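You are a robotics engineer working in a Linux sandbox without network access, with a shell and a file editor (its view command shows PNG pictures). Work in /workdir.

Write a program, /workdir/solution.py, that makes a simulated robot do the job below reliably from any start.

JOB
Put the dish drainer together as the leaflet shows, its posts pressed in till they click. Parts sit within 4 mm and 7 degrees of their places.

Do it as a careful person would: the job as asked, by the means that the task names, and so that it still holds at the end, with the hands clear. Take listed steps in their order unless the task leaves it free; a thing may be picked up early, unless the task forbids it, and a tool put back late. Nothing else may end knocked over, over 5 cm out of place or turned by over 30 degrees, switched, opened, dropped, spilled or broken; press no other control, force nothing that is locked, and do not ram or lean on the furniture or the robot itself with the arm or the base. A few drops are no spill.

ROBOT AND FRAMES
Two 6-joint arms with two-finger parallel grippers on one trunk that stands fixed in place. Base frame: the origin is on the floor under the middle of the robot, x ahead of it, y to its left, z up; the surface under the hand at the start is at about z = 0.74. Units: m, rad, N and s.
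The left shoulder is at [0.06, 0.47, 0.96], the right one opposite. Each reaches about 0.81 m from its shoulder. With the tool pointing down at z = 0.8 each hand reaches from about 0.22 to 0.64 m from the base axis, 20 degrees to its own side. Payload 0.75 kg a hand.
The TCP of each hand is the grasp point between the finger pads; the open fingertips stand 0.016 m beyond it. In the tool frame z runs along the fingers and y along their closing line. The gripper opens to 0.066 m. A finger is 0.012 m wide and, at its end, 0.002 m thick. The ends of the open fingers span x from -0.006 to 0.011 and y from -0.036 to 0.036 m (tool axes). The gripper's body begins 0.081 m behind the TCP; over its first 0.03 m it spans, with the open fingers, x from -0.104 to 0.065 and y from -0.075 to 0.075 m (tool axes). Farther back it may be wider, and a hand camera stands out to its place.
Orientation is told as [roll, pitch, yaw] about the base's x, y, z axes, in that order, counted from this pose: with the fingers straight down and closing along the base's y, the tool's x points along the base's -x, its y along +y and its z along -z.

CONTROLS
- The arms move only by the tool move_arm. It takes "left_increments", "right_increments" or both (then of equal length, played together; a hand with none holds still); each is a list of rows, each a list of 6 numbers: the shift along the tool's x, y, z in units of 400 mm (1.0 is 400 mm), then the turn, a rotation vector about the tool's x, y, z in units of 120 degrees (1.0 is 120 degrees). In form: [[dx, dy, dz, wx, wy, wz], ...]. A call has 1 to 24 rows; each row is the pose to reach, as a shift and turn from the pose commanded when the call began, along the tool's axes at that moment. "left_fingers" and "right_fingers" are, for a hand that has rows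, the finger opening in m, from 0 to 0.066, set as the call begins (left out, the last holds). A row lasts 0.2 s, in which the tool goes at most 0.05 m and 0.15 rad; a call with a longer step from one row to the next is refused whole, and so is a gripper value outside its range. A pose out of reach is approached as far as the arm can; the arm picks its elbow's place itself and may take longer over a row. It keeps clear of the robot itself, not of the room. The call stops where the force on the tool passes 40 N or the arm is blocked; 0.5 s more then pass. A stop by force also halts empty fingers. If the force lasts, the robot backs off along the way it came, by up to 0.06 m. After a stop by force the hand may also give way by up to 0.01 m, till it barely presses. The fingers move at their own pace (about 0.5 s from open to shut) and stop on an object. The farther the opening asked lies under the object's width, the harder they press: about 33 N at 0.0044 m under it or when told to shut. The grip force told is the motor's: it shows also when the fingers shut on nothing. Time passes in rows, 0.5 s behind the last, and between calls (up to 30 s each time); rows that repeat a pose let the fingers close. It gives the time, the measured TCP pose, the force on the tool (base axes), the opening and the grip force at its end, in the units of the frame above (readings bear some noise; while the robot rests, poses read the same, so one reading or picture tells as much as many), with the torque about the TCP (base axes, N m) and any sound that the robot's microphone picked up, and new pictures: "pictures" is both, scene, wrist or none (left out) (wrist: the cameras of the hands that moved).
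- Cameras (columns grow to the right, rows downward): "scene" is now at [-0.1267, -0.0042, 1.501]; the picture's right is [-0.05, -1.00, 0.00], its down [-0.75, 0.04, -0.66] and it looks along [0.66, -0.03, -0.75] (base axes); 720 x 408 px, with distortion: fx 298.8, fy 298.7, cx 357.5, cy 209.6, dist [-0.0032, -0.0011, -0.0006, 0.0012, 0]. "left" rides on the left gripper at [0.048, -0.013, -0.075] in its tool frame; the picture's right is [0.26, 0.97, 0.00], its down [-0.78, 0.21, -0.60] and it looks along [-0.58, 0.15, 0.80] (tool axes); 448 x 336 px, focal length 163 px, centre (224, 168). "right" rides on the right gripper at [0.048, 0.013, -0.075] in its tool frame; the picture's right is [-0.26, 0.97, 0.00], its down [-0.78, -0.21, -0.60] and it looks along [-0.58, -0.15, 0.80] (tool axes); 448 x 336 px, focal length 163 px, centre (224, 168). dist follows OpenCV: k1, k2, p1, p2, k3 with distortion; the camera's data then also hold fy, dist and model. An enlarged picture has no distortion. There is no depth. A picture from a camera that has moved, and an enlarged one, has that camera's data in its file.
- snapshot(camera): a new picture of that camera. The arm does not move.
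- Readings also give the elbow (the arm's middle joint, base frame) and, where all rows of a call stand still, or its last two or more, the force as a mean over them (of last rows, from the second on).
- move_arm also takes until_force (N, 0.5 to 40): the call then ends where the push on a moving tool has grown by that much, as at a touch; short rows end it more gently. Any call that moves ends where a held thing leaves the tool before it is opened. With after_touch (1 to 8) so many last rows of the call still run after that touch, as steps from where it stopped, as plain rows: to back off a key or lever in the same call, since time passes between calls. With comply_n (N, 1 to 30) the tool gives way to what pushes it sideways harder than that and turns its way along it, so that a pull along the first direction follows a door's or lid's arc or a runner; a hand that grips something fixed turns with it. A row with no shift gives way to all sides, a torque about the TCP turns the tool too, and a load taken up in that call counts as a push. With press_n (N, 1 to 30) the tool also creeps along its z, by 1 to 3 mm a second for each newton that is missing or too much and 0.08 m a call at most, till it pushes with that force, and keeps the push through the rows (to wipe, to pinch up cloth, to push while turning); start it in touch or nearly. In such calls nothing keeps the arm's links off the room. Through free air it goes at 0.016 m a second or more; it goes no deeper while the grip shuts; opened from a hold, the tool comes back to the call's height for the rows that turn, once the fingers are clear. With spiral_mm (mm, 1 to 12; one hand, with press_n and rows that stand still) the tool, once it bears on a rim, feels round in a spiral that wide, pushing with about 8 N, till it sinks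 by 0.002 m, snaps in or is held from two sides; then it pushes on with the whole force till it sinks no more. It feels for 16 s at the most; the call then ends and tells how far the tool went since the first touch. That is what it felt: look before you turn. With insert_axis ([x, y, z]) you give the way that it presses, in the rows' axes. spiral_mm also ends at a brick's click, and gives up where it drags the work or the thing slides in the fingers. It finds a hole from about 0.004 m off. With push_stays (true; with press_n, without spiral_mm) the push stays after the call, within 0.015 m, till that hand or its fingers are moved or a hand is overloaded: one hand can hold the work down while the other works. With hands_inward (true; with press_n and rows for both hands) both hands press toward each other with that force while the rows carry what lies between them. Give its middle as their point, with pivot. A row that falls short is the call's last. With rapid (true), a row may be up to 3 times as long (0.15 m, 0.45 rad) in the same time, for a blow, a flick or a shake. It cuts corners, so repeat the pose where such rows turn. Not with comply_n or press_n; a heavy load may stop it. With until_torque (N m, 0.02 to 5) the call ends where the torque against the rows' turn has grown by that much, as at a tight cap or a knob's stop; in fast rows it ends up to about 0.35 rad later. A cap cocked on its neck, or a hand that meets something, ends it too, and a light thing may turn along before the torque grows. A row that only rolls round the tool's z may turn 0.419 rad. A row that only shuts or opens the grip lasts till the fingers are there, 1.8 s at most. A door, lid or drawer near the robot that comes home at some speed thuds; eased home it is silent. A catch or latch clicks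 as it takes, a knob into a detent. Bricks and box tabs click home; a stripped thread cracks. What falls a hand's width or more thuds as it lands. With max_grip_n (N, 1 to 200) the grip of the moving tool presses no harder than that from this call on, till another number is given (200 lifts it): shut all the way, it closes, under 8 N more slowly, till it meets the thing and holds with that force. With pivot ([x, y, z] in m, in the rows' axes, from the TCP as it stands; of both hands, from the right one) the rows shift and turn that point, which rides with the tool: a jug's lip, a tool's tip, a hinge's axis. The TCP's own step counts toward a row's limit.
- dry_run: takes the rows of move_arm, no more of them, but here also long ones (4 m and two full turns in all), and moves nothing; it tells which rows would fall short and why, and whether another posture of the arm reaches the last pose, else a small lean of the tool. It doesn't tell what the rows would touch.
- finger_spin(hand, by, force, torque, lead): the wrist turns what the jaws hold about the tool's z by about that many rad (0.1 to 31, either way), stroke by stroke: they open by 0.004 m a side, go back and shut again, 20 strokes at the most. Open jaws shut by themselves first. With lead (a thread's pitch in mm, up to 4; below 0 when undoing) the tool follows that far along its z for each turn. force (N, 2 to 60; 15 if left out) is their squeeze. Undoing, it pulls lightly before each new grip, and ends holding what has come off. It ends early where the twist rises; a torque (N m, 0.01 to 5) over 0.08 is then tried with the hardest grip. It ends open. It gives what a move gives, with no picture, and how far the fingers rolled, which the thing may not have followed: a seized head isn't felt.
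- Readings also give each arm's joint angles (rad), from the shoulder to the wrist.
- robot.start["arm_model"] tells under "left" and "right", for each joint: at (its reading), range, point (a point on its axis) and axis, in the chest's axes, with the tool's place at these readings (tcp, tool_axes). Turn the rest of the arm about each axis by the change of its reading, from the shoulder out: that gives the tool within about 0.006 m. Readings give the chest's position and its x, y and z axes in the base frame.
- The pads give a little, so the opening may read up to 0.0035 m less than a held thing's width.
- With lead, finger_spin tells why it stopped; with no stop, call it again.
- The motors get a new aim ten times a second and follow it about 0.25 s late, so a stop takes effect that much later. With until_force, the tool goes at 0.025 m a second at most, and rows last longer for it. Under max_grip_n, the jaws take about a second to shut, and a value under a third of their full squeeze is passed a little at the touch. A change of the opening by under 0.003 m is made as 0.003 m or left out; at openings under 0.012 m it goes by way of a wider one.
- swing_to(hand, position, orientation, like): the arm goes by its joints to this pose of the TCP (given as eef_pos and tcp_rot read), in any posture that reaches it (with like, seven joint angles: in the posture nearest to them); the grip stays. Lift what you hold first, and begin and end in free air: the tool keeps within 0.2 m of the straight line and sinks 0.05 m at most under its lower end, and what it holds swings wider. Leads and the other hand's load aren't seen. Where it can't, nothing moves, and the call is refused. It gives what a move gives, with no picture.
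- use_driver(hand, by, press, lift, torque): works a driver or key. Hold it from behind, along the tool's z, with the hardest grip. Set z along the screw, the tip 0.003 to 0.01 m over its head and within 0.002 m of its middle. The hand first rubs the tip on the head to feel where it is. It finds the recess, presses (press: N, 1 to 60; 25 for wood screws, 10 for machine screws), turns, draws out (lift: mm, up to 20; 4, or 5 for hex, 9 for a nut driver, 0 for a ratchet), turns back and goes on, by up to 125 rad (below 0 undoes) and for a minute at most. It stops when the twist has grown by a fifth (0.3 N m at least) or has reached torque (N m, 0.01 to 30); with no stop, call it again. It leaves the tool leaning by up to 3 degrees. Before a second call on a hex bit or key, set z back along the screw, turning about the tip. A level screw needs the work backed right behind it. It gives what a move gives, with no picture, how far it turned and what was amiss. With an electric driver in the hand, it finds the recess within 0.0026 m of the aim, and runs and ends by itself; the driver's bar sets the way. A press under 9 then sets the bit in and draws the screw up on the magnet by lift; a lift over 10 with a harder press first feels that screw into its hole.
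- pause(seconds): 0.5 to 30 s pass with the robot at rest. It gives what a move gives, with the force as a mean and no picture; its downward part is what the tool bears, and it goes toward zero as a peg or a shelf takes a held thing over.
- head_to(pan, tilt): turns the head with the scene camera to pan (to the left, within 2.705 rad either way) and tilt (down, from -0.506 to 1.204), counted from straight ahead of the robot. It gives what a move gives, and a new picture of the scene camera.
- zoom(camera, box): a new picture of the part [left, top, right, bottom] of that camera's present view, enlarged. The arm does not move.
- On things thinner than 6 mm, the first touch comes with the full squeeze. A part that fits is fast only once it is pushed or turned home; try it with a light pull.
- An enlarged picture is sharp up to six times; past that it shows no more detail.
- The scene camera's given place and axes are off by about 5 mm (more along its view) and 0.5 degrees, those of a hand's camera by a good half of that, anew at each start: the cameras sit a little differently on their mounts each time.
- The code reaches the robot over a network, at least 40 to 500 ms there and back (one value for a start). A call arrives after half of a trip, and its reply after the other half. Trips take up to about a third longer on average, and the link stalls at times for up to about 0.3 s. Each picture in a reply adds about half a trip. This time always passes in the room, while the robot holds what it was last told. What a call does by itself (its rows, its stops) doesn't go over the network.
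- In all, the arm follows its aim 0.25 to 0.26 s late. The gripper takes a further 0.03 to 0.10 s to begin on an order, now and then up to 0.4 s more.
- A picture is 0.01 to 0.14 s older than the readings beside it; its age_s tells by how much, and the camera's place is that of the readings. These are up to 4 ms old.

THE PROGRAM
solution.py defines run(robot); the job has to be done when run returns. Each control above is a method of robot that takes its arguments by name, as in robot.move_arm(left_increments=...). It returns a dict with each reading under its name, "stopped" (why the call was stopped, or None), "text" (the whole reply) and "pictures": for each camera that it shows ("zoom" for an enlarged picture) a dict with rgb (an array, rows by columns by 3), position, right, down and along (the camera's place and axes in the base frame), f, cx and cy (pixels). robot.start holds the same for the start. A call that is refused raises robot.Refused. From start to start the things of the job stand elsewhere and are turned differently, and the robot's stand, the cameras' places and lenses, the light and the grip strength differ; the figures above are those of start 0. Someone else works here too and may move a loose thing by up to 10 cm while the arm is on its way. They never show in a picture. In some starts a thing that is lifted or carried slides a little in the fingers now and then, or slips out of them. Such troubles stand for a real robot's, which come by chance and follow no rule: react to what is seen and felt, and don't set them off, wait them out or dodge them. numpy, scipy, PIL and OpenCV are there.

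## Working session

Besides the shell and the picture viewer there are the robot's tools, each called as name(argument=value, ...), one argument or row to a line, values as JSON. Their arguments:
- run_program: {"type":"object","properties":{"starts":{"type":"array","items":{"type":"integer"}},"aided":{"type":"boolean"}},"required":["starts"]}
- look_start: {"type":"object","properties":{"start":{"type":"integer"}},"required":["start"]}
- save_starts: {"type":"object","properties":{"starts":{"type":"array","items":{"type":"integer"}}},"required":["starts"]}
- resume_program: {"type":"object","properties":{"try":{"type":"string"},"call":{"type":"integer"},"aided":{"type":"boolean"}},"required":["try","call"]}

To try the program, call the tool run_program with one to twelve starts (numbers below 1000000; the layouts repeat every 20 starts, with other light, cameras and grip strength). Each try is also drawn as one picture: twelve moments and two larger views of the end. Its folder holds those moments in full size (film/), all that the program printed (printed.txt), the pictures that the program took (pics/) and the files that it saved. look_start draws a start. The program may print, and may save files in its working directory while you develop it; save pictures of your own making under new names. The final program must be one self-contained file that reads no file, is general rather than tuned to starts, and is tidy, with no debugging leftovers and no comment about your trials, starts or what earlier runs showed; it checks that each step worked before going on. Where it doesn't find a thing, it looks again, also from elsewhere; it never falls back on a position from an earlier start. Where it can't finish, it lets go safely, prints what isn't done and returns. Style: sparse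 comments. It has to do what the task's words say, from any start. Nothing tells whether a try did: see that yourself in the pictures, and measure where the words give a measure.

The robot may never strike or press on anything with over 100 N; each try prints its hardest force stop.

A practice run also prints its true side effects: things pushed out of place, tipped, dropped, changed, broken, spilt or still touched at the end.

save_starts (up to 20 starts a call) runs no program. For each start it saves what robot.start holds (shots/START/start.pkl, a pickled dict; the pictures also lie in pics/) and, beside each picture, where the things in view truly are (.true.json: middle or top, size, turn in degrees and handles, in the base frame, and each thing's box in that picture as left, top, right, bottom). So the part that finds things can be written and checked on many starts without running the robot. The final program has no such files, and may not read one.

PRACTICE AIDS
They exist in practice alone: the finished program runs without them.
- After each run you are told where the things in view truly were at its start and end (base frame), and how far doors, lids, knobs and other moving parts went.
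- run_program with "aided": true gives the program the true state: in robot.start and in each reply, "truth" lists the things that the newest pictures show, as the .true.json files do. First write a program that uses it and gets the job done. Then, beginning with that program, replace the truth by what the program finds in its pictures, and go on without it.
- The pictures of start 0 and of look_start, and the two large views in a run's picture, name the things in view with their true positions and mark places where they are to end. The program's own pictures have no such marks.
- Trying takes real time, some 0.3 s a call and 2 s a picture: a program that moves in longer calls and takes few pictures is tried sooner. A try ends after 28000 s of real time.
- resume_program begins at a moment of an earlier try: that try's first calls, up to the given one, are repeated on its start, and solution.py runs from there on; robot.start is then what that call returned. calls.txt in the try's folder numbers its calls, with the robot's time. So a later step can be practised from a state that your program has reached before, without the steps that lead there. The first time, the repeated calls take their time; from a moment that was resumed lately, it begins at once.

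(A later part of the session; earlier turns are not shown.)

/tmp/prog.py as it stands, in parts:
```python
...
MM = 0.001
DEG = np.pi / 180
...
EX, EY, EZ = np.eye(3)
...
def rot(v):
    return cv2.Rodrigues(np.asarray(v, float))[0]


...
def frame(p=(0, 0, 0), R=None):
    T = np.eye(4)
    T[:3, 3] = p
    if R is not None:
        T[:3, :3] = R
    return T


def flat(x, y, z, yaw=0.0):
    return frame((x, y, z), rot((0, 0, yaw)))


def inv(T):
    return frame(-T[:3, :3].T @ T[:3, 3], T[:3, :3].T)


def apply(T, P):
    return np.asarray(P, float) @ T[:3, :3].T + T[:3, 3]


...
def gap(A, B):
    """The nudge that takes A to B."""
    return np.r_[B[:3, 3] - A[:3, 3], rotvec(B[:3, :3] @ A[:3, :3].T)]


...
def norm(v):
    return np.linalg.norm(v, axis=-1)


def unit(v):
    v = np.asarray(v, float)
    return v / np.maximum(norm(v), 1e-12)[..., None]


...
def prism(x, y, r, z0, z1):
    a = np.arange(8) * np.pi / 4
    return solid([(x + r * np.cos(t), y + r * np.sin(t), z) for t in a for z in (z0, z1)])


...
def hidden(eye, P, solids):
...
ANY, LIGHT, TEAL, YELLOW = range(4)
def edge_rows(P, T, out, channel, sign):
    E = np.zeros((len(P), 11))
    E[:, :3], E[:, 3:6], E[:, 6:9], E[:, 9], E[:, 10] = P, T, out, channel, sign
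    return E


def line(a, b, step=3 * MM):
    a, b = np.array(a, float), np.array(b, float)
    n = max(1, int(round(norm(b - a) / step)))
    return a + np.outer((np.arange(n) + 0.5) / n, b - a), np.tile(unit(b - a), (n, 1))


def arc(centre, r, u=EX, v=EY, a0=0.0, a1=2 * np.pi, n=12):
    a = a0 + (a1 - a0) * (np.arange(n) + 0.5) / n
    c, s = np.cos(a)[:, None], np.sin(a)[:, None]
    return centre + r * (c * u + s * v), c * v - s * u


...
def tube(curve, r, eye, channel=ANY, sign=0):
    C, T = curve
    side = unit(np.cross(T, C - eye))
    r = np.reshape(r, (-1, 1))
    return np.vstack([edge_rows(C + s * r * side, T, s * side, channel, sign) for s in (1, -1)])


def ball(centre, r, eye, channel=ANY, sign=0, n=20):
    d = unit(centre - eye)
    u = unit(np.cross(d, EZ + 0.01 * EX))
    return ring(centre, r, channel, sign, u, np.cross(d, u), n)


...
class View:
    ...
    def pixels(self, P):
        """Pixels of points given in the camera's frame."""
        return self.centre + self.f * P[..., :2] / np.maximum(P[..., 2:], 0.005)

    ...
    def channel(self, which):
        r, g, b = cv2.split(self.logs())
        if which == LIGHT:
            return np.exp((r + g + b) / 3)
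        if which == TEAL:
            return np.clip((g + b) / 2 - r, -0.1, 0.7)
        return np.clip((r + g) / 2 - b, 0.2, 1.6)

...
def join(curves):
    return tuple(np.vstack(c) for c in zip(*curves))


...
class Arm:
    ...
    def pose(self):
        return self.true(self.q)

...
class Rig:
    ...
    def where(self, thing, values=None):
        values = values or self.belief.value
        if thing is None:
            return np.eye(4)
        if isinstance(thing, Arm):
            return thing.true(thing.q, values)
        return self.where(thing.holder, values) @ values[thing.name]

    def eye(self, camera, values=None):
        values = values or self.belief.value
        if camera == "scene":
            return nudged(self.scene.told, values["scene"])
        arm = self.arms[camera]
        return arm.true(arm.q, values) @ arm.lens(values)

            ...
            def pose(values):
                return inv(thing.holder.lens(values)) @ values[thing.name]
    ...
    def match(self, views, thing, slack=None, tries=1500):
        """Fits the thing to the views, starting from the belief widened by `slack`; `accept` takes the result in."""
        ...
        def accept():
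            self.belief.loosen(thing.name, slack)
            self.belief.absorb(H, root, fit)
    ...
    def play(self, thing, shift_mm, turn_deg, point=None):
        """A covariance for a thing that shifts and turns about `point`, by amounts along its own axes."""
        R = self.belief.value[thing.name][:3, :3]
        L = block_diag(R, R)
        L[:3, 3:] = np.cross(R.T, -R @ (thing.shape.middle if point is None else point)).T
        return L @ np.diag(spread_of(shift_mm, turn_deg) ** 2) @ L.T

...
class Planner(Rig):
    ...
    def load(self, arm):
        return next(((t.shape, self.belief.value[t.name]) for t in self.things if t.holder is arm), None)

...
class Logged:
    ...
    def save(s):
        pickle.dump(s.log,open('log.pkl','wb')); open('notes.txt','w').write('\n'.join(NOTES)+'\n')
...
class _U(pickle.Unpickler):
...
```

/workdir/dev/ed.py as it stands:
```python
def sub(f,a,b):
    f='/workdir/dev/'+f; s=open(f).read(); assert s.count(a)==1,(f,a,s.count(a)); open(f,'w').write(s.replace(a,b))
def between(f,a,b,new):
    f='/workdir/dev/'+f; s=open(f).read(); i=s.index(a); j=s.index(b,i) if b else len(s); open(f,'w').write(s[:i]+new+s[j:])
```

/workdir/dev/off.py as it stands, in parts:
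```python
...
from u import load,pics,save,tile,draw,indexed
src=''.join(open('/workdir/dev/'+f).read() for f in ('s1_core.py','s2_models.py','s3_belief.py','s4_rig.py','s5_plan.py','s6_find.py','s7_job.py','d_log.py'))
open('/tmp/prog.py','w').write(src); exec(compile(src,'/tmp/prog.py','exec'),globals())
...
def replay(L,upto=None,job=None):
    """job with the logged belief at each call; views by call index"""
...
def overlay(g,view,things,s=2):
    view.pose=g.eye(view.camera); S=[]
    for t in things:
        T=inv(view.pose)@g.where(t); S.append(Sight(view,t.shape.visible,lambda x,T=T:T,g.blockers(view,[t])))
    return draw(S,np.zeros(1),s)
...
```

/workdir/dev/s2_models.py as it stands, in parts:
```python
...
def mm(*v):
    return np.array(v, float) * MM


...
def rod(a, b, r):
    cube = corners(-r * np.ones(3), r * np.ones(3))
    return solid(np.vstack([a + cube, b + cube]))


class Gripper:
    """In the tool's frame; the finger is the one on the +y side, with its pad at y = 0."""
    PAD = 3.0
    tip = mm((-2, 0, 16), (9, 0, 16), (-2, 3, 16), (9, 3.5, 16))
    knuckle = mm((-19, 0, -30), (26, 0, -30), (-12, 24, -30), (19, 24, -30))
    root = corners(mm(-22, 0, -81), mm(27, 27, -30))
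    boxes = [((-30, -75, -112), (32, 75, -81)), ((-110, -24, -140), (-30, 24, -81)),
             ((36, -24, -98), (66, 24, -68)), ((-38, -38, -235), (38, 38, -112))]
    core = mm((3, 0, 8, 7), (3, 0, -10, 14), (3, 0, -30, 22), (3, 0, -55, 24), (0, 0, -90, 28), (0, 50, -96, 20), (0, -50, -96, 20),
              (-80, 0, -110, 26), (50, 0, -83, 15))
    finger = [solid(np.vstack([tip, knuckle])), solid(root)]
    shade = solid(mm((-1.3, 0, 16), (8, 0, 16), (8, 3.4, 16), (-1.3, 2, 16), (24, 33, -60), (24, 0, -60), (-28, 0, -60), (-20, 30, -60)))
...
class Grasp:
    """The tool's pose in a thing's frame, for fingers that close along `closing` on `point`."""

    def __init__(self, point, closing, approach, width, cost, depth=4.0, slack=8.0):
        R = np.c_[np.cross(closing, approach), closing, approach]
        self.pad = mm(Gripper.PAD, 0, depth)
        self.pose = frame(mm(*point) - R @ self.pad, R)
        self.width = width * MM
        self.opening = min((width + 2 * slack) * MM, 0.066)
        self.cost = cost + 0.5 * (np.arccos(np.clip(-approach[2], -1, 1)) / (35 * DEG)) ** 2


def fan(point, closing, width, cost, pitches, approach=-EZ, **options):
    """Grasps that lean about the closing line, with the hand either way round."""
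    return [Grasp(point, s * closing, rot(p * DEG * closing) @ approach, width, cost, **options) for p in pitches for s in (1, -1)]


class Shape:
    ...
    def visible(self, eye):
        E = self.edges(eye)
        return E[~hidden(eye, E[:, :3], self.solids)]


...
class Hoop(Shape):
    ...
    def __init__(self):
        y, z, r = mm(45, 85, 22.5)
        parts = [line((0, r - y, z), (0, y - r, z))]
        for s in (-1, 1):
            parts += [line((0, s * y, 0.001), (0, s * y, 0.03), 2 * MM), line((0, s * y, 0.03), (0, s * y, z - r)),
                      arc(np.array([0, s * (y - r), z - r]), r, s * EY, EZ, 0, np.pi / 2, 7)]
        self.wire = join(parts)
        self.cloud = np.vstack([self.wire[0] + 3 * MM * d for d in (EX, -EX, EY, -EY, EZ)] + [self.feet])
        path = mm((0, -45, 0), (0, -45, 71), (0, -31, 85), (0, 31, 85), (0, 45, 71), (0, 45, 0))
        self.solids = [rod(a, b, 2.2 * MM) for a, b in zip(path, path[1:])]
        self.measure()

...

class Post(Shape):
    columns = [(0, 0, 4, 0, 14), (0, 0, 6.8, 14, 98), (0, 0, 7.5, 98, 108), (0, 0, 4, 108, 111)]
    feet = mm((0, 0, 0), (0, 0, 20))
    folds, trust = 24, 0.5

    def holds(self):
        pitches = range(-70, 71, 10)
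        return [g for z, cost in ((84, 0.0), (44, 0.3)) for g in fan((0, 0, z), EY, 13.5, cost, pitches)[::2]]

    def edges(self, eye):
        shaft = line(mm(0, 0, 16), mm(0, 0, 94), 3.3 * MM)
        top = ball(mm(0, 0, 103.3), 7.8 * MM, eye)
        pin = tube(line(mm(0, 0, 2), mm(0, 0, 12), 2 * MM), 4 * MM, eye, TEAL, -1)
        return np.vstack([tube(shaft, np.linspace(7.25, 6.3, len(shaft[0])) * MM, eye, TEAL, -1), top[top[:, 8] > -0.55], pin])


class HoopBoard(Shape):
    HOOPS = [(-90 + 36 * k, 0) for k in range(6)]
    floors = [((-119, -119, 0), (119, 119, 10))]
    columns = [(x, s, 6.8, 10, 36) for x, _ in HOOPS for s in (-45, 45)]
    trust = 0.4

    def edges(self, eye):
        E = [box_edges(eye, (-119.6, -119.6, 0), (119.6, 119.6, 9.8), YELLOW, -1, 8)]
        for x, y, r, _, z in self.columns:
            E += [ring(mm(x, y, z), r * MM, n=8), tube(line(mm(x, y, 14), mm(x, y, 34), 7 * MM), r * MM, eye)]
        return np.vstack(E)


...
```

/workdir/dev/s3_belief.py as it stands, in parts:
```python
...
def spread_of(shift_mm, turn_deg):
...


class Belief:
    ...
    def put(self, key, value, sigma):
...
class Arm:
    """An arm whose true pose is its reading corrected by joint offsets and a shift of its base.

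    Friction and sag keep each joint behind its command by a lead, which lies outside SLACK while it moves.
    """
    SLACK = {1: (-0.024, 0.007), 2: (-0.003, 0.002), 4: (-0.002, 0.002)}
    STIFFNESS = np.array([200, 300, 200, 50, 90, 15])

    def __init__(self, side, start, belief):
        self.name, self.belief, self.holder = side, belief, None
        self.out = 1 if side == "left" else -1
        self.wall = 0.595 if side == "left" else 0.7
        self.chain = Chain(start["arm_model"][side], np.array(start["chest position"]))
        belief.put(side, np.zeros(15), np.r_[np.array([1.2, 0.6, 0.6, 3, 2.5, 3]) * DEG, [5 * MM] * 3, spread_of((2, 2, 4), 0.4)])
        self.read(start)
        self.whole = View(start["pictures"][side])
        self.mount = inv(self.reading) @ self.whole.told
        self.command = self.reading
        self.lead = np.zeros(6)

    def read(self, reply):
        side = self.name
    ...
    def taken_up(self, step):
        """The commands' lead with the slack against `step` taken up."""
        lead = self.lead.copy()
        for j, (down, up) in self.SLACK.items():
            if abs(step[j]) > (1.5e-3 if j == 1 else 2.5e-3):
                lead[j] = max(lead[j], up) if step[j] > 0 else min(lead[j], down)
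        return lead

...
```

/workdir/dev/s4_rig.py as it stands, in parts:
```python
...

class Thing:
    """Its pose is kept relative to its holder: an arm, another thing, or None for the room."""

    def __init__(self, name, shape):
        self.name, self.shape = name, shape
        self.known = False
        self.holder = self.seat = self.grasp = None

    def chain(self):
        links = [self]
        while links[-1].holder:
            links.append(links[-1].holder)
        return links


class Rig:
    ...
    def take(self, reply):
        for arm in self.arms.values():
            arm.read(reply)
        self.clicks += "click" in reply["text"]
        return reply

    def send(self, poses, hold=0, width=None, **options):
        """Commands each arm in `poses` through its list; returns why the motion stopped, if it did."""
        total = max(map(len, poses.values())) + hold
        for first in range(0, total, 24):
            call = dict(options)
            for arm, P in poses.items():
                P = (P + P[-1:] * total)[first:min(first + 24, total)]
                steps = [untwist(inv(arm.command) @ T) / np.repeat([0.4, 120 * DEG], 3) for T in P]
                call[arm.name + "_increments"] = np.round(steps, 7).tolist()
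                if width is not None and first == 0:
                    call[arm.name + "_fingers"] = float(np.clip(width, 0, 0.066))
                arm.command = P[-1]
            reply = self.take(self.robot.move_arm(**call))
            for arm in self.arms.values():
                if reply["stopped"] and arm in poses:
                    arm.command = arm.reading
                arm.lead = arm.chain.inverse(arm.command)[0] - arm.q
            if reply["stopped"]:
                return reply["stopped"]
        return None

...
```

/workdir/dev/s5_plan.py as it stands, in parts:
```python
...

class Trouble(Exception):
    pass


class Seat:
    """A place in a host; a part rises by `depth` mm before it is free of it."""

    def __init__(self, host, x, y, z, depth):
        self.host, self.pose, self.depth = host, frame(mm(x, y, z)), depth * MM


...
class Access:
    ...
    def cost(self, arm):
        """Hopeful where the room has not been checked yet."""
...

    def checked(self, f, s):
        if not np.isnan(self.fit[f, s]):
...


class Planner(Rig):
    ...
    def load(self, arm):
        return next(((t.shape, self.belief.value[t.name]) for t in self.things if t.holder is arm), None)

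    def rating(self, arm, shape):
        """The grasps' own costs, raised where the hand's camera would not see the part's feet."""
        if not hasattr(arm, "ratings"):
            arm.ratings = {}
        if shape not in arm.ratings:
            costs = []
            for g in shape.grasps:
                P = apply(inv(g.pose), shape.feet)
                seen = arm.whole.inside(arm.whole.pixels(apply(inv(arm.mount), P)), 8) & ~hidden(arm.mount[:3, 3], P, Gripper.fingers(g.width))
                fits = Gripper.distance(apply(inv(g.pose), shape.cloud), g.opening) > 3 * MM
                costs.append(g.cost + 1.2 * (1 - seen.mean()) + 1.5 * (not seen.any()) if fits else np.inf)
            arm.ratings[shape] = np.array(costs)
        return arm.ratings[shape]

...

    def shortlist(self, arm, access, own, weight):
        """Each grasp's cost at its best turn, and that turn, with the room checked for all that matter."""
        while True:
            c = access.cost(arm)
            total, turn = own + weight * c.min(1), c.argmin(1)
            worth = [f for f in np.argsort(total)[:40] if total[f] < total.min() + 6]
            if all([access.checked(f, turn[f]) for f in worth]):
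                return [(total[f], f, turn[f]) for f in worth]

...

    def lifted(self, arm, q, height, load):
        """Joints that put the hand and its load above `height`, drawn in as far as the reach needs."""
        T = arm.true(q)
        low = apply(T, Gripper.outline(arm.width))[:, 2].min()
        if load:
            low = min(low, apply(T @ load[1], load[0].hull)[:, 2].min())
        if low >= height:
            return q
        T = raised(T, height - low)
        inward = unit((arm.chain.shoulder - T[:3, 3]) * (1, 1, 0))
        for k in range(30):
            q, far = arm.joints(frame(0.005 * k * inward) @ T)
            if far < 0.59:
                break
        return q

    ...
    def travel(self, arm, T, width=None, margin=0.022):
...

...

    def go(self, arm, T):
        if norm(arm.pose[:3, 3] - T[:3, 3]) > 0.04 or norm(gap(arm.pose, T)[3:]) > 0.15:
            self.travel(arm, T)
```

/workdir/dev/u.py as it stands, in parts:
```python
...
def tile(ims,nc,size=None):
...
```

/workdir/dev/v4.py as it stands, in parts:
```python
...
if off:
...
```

View /workdir/pics/v.png

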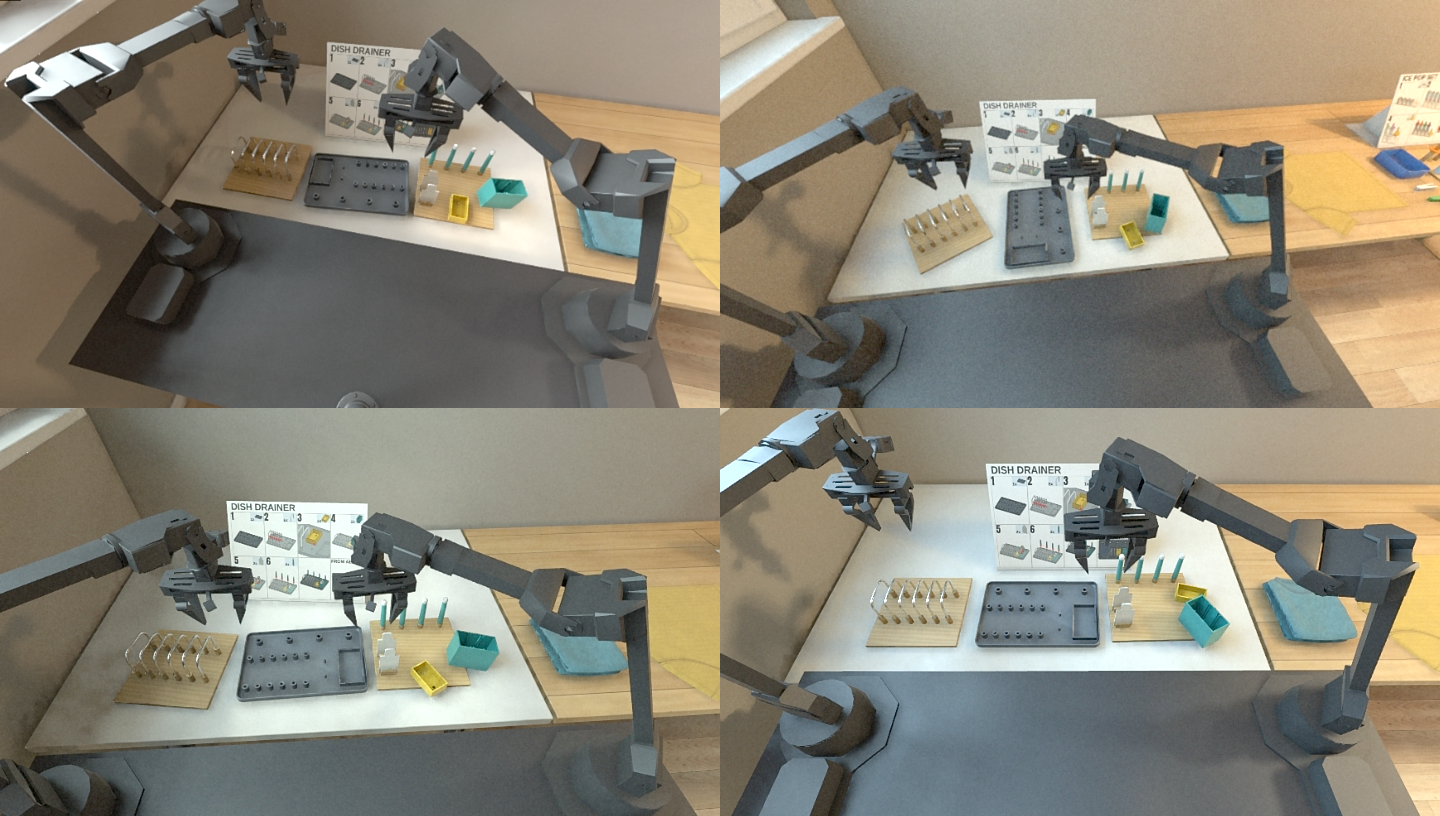

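```bash
cd /workdir/dev; python v4.py 021 "post 2" 634 635 636 625 601 627
```

```text
(no output)
```

View /workdir/pics/v.png

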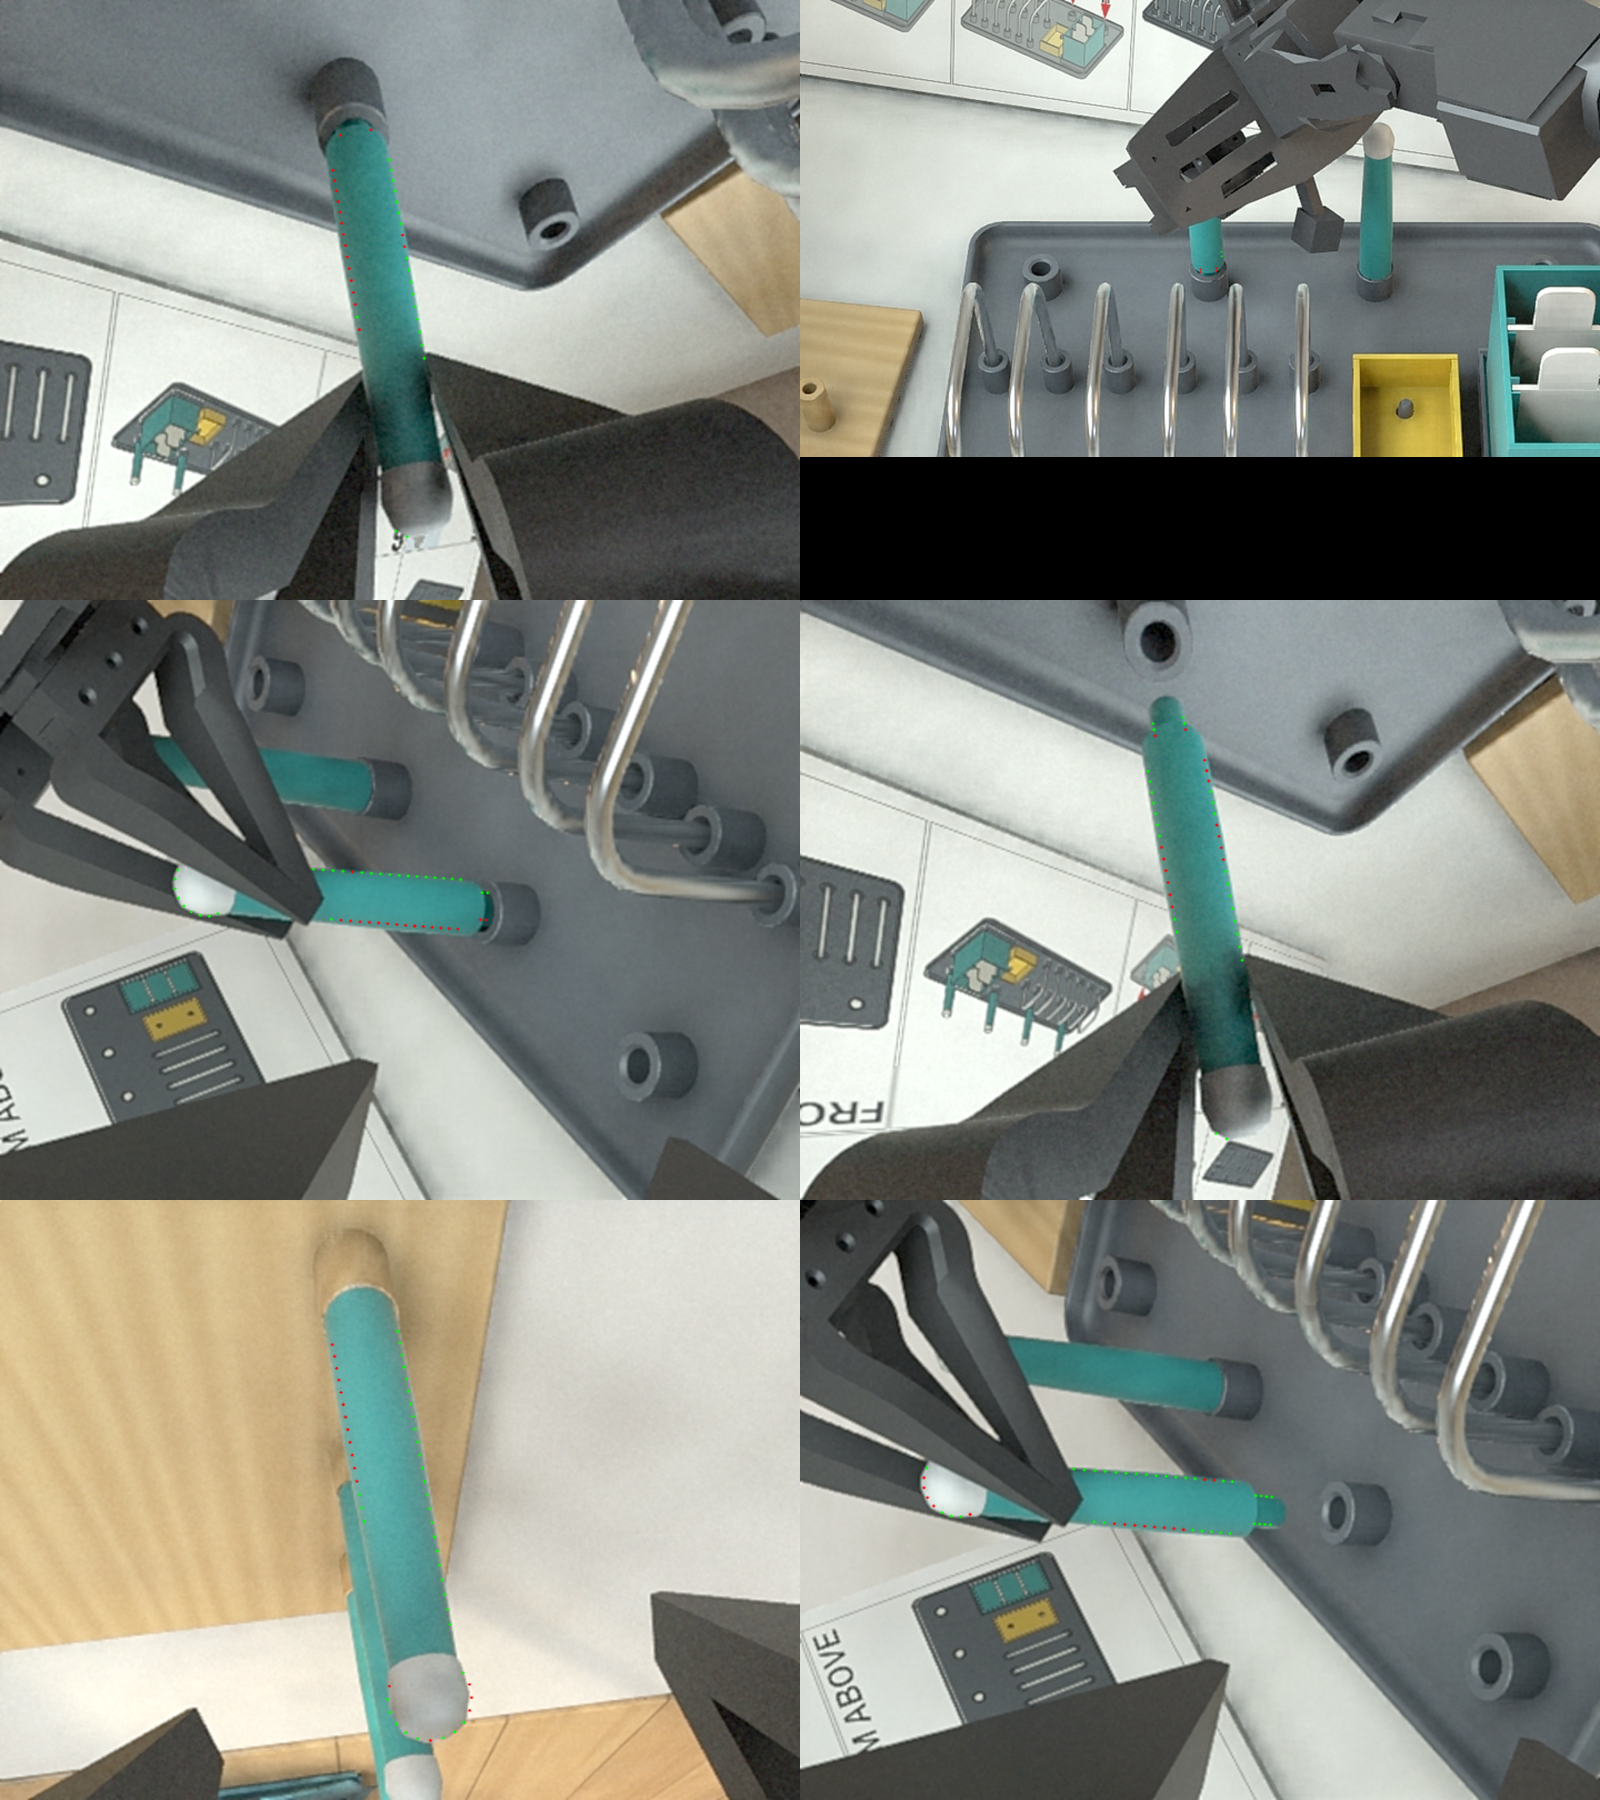

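```bash
cd /workdir/dev; cat >> off.py <<'E'
def at_call(run,idx,_c={}):
    """job (belief as updated after the looks) and view at an absolute call index; handles resumed runs"""
    d=glob.glob('/workdir/runs/%s*'%run)[0]
    if _c.get('run')!=run: _c.update(run=run,L=load(run))
    L=_c['L']; f=sorted(glob.glob(d+'/state_*.pkl'),key=lambda s:int(s.split('_')[-1][:-4]))
    o=int(f[0].split('_')[-1][:-4]) if 'arm_model' not in L[0][2] or L[0][2].get('clock',0)>0 else 0
    i=idx-o; g,V=replay([('x',{},{},None)]+L[1:],i,_U(open(f[0],'rb')).load()) if o else replay(L,i)
    j=next((k for k in range(i+1,len(L)) if L[k][0]!='zoom'),len(L)-1); g.belief.value.update(L[j][3][0])
    g.by={t.name:t for t in g.things}; g.by.update(g.arms)
    for name,(h,kn) in L[j][3][1].items(): g.by[name].holder=g.by.get(h); g.by[name].known=kn
    v=V.get(i)
    if v: v.pose=g.eye(v.camera)
    return g,v
E
cat > v4.py <<'E'
# v4.py run things idx... : overlays
from off import *
ims=[]
for a in sys.argv[3:]:
    g,v=at_call(sys.argv[1],int(a)); im=overlay(g,v,[g.by[n] for n in sys.argv[2].split(',') if n],2); k=min(1,640/im.shape[1]); ims.append(cv2.resize(im,None,fx=k,fy=k,interpolation=cv2.INTER_AREA))
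save('v',tile(ims,2 if len(ims)<5 else 3))
E
cat > d3.py <<'E'
from off import *
zs=np.arange(-2,116,4.); 
for name,i in (('post 1',569),('post 1',571),('post 2',625),('post 2',627),('post 2',636),('post 2',600),('post 1',545),('post 3',659)):
    g,v=at_call('021',i); T=inv(v.pose)@g.where(g.by[name]); eye=inv(T)[:3,3]; side=unit(np.cross(EZ,eye)); ch=v.channel(TEAL)
    samp=lambda P,pl=ch: cv2.remap(pl,v.pixels(apply(T,P)).astype(np.float32)[None],None,cv2.INTER_LINEAR)[0]
    out=[]
    for z in zs:
        r=np.arange(-11,11,.05); p=samp(z*MM*EZ+np.outer(r*MM,side)); mid=np.median(p[abs(r)<2.5])
        if mid<.35 or max(p[:10].mean(),p[-10:].mean())>.25: out.append('   '); continue
        d=np.gradient(p); out.append('%.1f'%((r[(r>0)][d[r>0].argmin()]-r[r<0][d[r<0].argmax()])/2))
    print(v.camera[0],' '.join(out))
    f=unit(eye*(1,1,0)); z=np.arange(88,106,.05); p=samp(np.outer(z*MM,EZ)+6.6*MM*f); a=z[np.gradient(p).argmin()]
    z=np.arange(-8,8,.05); p=samp(np.outer(z*MM,EZ)-3*MM*f*np.sign(eye[2])*-1); print('      cap %.1f  tip %.1f elev %.0f'%(a,z[np.gradient(p).argmax()],np.degrees(np.arctan2(eye[2],norm(eye[:2])))))
print(' ',' '.join('%3d'%z for z in zs))
E
python d3.py
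```

```text
r 6.6 6.3 6.7 6.6 7.0 7.0 6.8 6.8             7.3 7.2 7.4 7.5 7.4                                                        
      cap 96.3  tip -5.8 elev 83
l     3.4 3.8 4.1 6.8 7.5 7.4 7.5 7.9 7.6 7.5 7.4 7.3 7.1 7.2 7.2 7.1 6.8 6.7                                            
      cap 93.3  tip 1.9 elev 31
r 3.4 4.0 5.1 7.5 7.6 8.0 8.1 7.4 7.6 7.7 7.7 7.5 7.4 7.2 7.4 7.1 7.0 7.0     6.8 6.8 6.7 6.4 6.4 6.1                    
      cap 96.6  tip -0.5 elev 52
l 2.6 3.8 4.0 6.5 7.5 7.4 7.4 7.9 7.7 7.4 7.4 7.4 7.3 7.1 7.1 6.9 6.8 7.0                                                
      cap 97.9  tip -0.4 elev 36
l         4.3 6.6 7.5 7.8 7.6 7.6 7.5 7.4 7.7 7.7 7.6 7.1 7.5 7.4 7.0 6.8                                                
      cap 97.1  tip 7.1 elev 38Traceback (most recent call last):
  File "/workdir/dev/d3.py", line 4, in <module>
    g,v=at_call('021',i); T=inv(v.pose)@g.where(g.by[name]); eye=inv(T)[:3,3]; side=unit(np.cross(EZ,eye)); ch=v.channel(TEAL)
                                ^^^^^^
AttributeError: 'NoneType' object has no attribute 'pose'
```

```bash
cd /workdir/dev; python - <<'E'
from ed import *
between('s2_models.py','class Post(Shape):','class HoopBoard','''class Post(Shape):
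    columns = [(0, 0, 4, 0, 13), (0, 0, 7.3, 13, 60), (0, 0, 6.5, 58, 98), (0, 0, 7.3, 98, 108), (0, 0, 4, 108, 111)]
    feet = mm((0, 0, 0), (0, 0, 20))
    folds, trust = 24, 0.5

    def holds(self):
        return fan((0, 0, 84), EY, 13.5, 0.0, range(-70, 71, 10))[::2]

    def pokes(self):
        """Ways to put the nearly shut fingers' lowest edge on the head."""
        return [Grasp((0, 0, 111), EY, rot(p * DEG * EY) @ -EZ, 4, 0.0, depth=16, slack=0, side=3.5 + np.clip(0.225 * p, -4.5, 4.5))
                for p in range(-60, 61, 10)]

    def edges(self, eye):
        shaft = line(mm(0, 0, 16), mm(0, 0, 94), 3.3 * MM)
        top = ball(mm(0, 0, 103.3), 7.6 * MM, eye)
        E = [tube(shaft, np.linspace(7.8, 6.35, len(shaft[0])) * MM, eye, TEAL, -1), top[top[:, 8] > -0.3],
             tube(line(mm(0, 0, 2), mm(0, 0, 11), 2 * MM), 3.9 * MM, eye, TEAL, -1)]
        front = unit(eye * (1, 1, 0))
        for z, r, out in ((0.4, 3.5, -EZ), (96.5, 6.9, EZ)):
            E.append(edge_rows(*arc(mm(0, 0, z), r * MM, front, np.cross(EZ, front), -0.8, 0.8, 5), out, TEAL, -1))
        return np.vstack(E)

    def visible(self, eye):
        return self.edges(eye)[~hidden(eye, self.edges(eye)[:, :3], self.solids[1:2])]


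''')
sub('s2_models.py','''        return self.edges(eye)[~hidden(eye, self.edges(eye)[:, :3], self.solids[1:2])]
''','''        E = self.edges(eye)
        return E[~hidden(eye, E[:, :3], self.solids[1:2])]
''')
sub('s2_models.py','depth=4.0, slack=8.0):','depth=4.0, slack=8.0, side=3.0):')
sub('s2_models.py','self.pad = mm(Gripper.PAD, 0, depth)','self.pad = mm(side, 0, depth)')
sub('s2_models.py','    PAD = 3.0\n','')
E
cat > d4.py <<'E'
from off import *
for name,idx in (('post 1',(569,570,571)),('post 1',(576,577,578)),('post 2',(625,626,627)),('post 2',(634,635,636)),('post 2',(601,602)),('post 1',(546,547)),('post 3',(660,661)),('post 3',(683,684,685))):
    V=[at_call('021',i)[1] for i in idx]; g,_=at_call('021',idx[-1]); t=g.by[name]; t.shape=Post()
    f=g.match(V,t,g.play(t,1,1)); T=g.where(t); f.accept(); print(name,idx,'%.2f'%f.support,f.count,[round(s.hits.mean(),2) for s in f.sights if hasattr(s,'hits')],gap(T,g.where(t))[:3]/MM)
p=Post()
for g in p.pokes(): print(round(np.degrees(np.arcsin(g.pose[0,2]))),g.pad/MM,apply(g.pose,Gripper.tip)[:2]/MM and 0 if 0 else (apply(g.pose,Gripper.tip)[:2,2]/MM).round(1))
E
python d4.py
```

```text
post 1 (569, 570, 571) 0.76 128 [np.float64(0.29), np.float64(0.97), np.float64(0.87)] [ 0.56 -0.01  1.34]
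post 1 (576, 577, 578) 0.78 116 [np.float64(0.6), np.float64(0.92), np.float64(0.77)] [-0.33 -1.01  0.14]
post 2 (625, 626, 627) 0.88 125 [np.float64(0.92), np.float64(0.88), np.float64(0.85)] [-0.65 -0.01  0.4 ]
post 2 (634, 635, 636) 0.82 100 [np.float64(0.83), np.float64(0.51), np.float64(0.84)] [0.62 0.1  0.59]
post 2 (601, 602) 0.85 107 [np.float64(0.85), np.float64(0.85)] [-0.12  0.63  0.49]
post 1 (546, 547) 0.82 90 [np.float64(0.69), np.float64(0.87)] [-0.03  0.02  1.11]
post 3 (660, 661) 0.87 132 [np.float64(0.82), np.float64(0.92)] [0.34 0.51 0.83]
post 3 (683, 684, 685) 0.86 146 [np.float64(0.7), np.float64(0.92), np.float64(0.98)] [-1.54 -0.48  0.59]
60 [-1.  0. 16.] [111.9 102.3]
50 [-1.  0. 16.] [111.8 103.3]
40 [-1.  0. 16.] [111.6 104.6]
30 [-1.  0. 16.] [111.5 106. ]
20 [-1.  0. 16.] [111.3 107.6]
10 [ 1.25  0.   16.  ] [111.6 109.7]
0 [ 3.5  0.  16. ] [111. 111.]
-10 [ 5.75  0.   16.  ] [109.7 111.6]
-20 [ 8.  0. 16.] [107.6 111.3]
-30 [ 8.  0. 16.] [106.  111.5]
-40 [ 8.  0. 16.] [104.6 111.6]
-50 [ 8.  0. 16.] [103.3 111.8]
-60 [ 8.  0. 16.] [102.3 111.9]
```

```bash
cd /workdir/dev; cp s5_plan.py old/s5_relay.py; cp s7_job.py old/s7_relay.py; python - <<'E'
from ed import *
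from u import load
L=load('021'); print([ (k,v) for k,v in L[582-179][2].items() if not k.startswith(('left','right','chest','text'))], L[649-179][2]['right_grip_width'],L[649-179][2]['stopped'])
sub('s2_models.py','side=3.5 + np.clip','side=3.5 - np.clip')
sub('s2_models.py','''        self.solids = [rod(a, b, 2.2 * MM) for a, b in zip(path, path[1:])]
''','''        self.solids = [rod(a, b, 2.2 * MM) for a, b in zip(path, path[1:])] + [prism(*mm(0, y, 4.2, 15, 18.5)) for y in (-45, 45)]
''')
sub('s3_belief.py','{1: (-0.024, 0.007), 2: (-0.003, 0.002), 4: (-0.002, 0.002)}','{1: (-0.024, 0.007, 0.008), 2: (-0.003, 0.002, 0.002), 4: (-0.002, 0.002, 0.002)}')
between('s3_belief.py','        for j, (down, up) in self.SLACK','        return lead','''        for j, (down, up, play) in self.SLACK.items():
            if step[j] > 2e-3 and lead[j] < up - play:
                lead[j] = up
            if step[j] < -2e-3 and lead[j] > down + play:
                lead[j] = down
''')
sub('s3_belief.py','''        self.lead = np.zeros(6)
''','''        self.lead = np.zeros(6)
        self.ratings = {}
''')
sub('s5_plan.py','''class Trouble(Exception):
    pass


class Seat:
    """A place in a host; a part rises by `depth` mm before it is free of it."""

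    def __init__(self, host, x, y, z, depth):
        self.host, self.pose, self.depth = host, frame(mm(x, y, z)), depth * MM
''','''class Seat:
    """A place in a host, or on the table; a part rises by `depth` mm before it is free of it."""

    def __init__(self, host, x, y, z, depth, yaw=0.0):
        self.host, self.pose, self.depth = host, flat(*mm(x, y, z), yaw), depth * MM
''')
sub('s5_plan.py','''        if not hasattr(arm, "ratings"):
            arm.ratings = {}
''','')
between('s5_plan.py','    def shortlist','    def lifted','''    def easiest(self, arm, access):
        """The cheapest way to hold the shape there: (cost, grasp index, turn)."""
        own = np.array([g.cost for g in access.grasps])[:, None]
        while True:
            total = own + access.cost(arm)
            f, s = np.unravel_index(total.argmin(), total.shape)
            if np.isinf(total[f, s]) or access.checked(f, s):
                return total[f, s], f, s

''')
sub('s5_plan.py','''        return next(((t.shape, self.belief.value[t.name]) for t in self.things if t.holder is arm), None)
''','''        part = self.held(arm)
        return part and (part.shape, self.belief.value[part.name])
''')
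sub('s5_plan.py','''    def go(self, arm, T):''','''    def go(self, arm, T, margin=0.022):''')
sub('s5_plan.py','''            self.travel(arm, T)
''','''            self.travel(arm, T, margin=margin)
''')
sub('s4_rig.py','''class Thing:''','''class Trouble(Exception):
    """A step went wrong; `thing` may not be where it was believed."""

    def __init__(self, message, thing=None):
        super().__init__(message)
        self.thing = thing


class Thing:''')
sub('s4_rig.py','        self.known = False\n','        self.known = self.clicked = False\n')
sub('s4_rig.py','''        self.clicks += "click" in reply["text"]
        return reply
''','''        self.clicks += any(word in str(reply.get("heard")) for word in ("snap", "click"))
        return reply

    def held(self, arm):
        return next((t for t in self.things if t.holder is arm), None)

    def lose(self, part):
        self.put(part, self.where(part), spread_of(5, 5))
        part.known, part.seat = False, None

    def check_grips(self):
        for arm in self.arms.values():
            part = self.held(arm)
            if part and arm.width < max(part.grasp.width - 5 * MM, 0.8 * MM):
                self.lose(part)
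                raise Trouble("the %s has slipped out of the fingers" % part.name, part)
''')
sub('s4_rig.py','''            if reply["stopped"]:
                return reply["stopped"]
''','''            self.check_grips()
            if reply["stopped"]:
                return reply["stopped"]
''')
E
```

```text
[('stopped', None), ('clock', 842.8), ('head pan, tilt', [0.0, 0.948]), ('heard', 'snap'), ('pictures', {})] 0.0 stopped in row 3 (right hand): the held thing left the tool; the commanded pose is now the measured one
```

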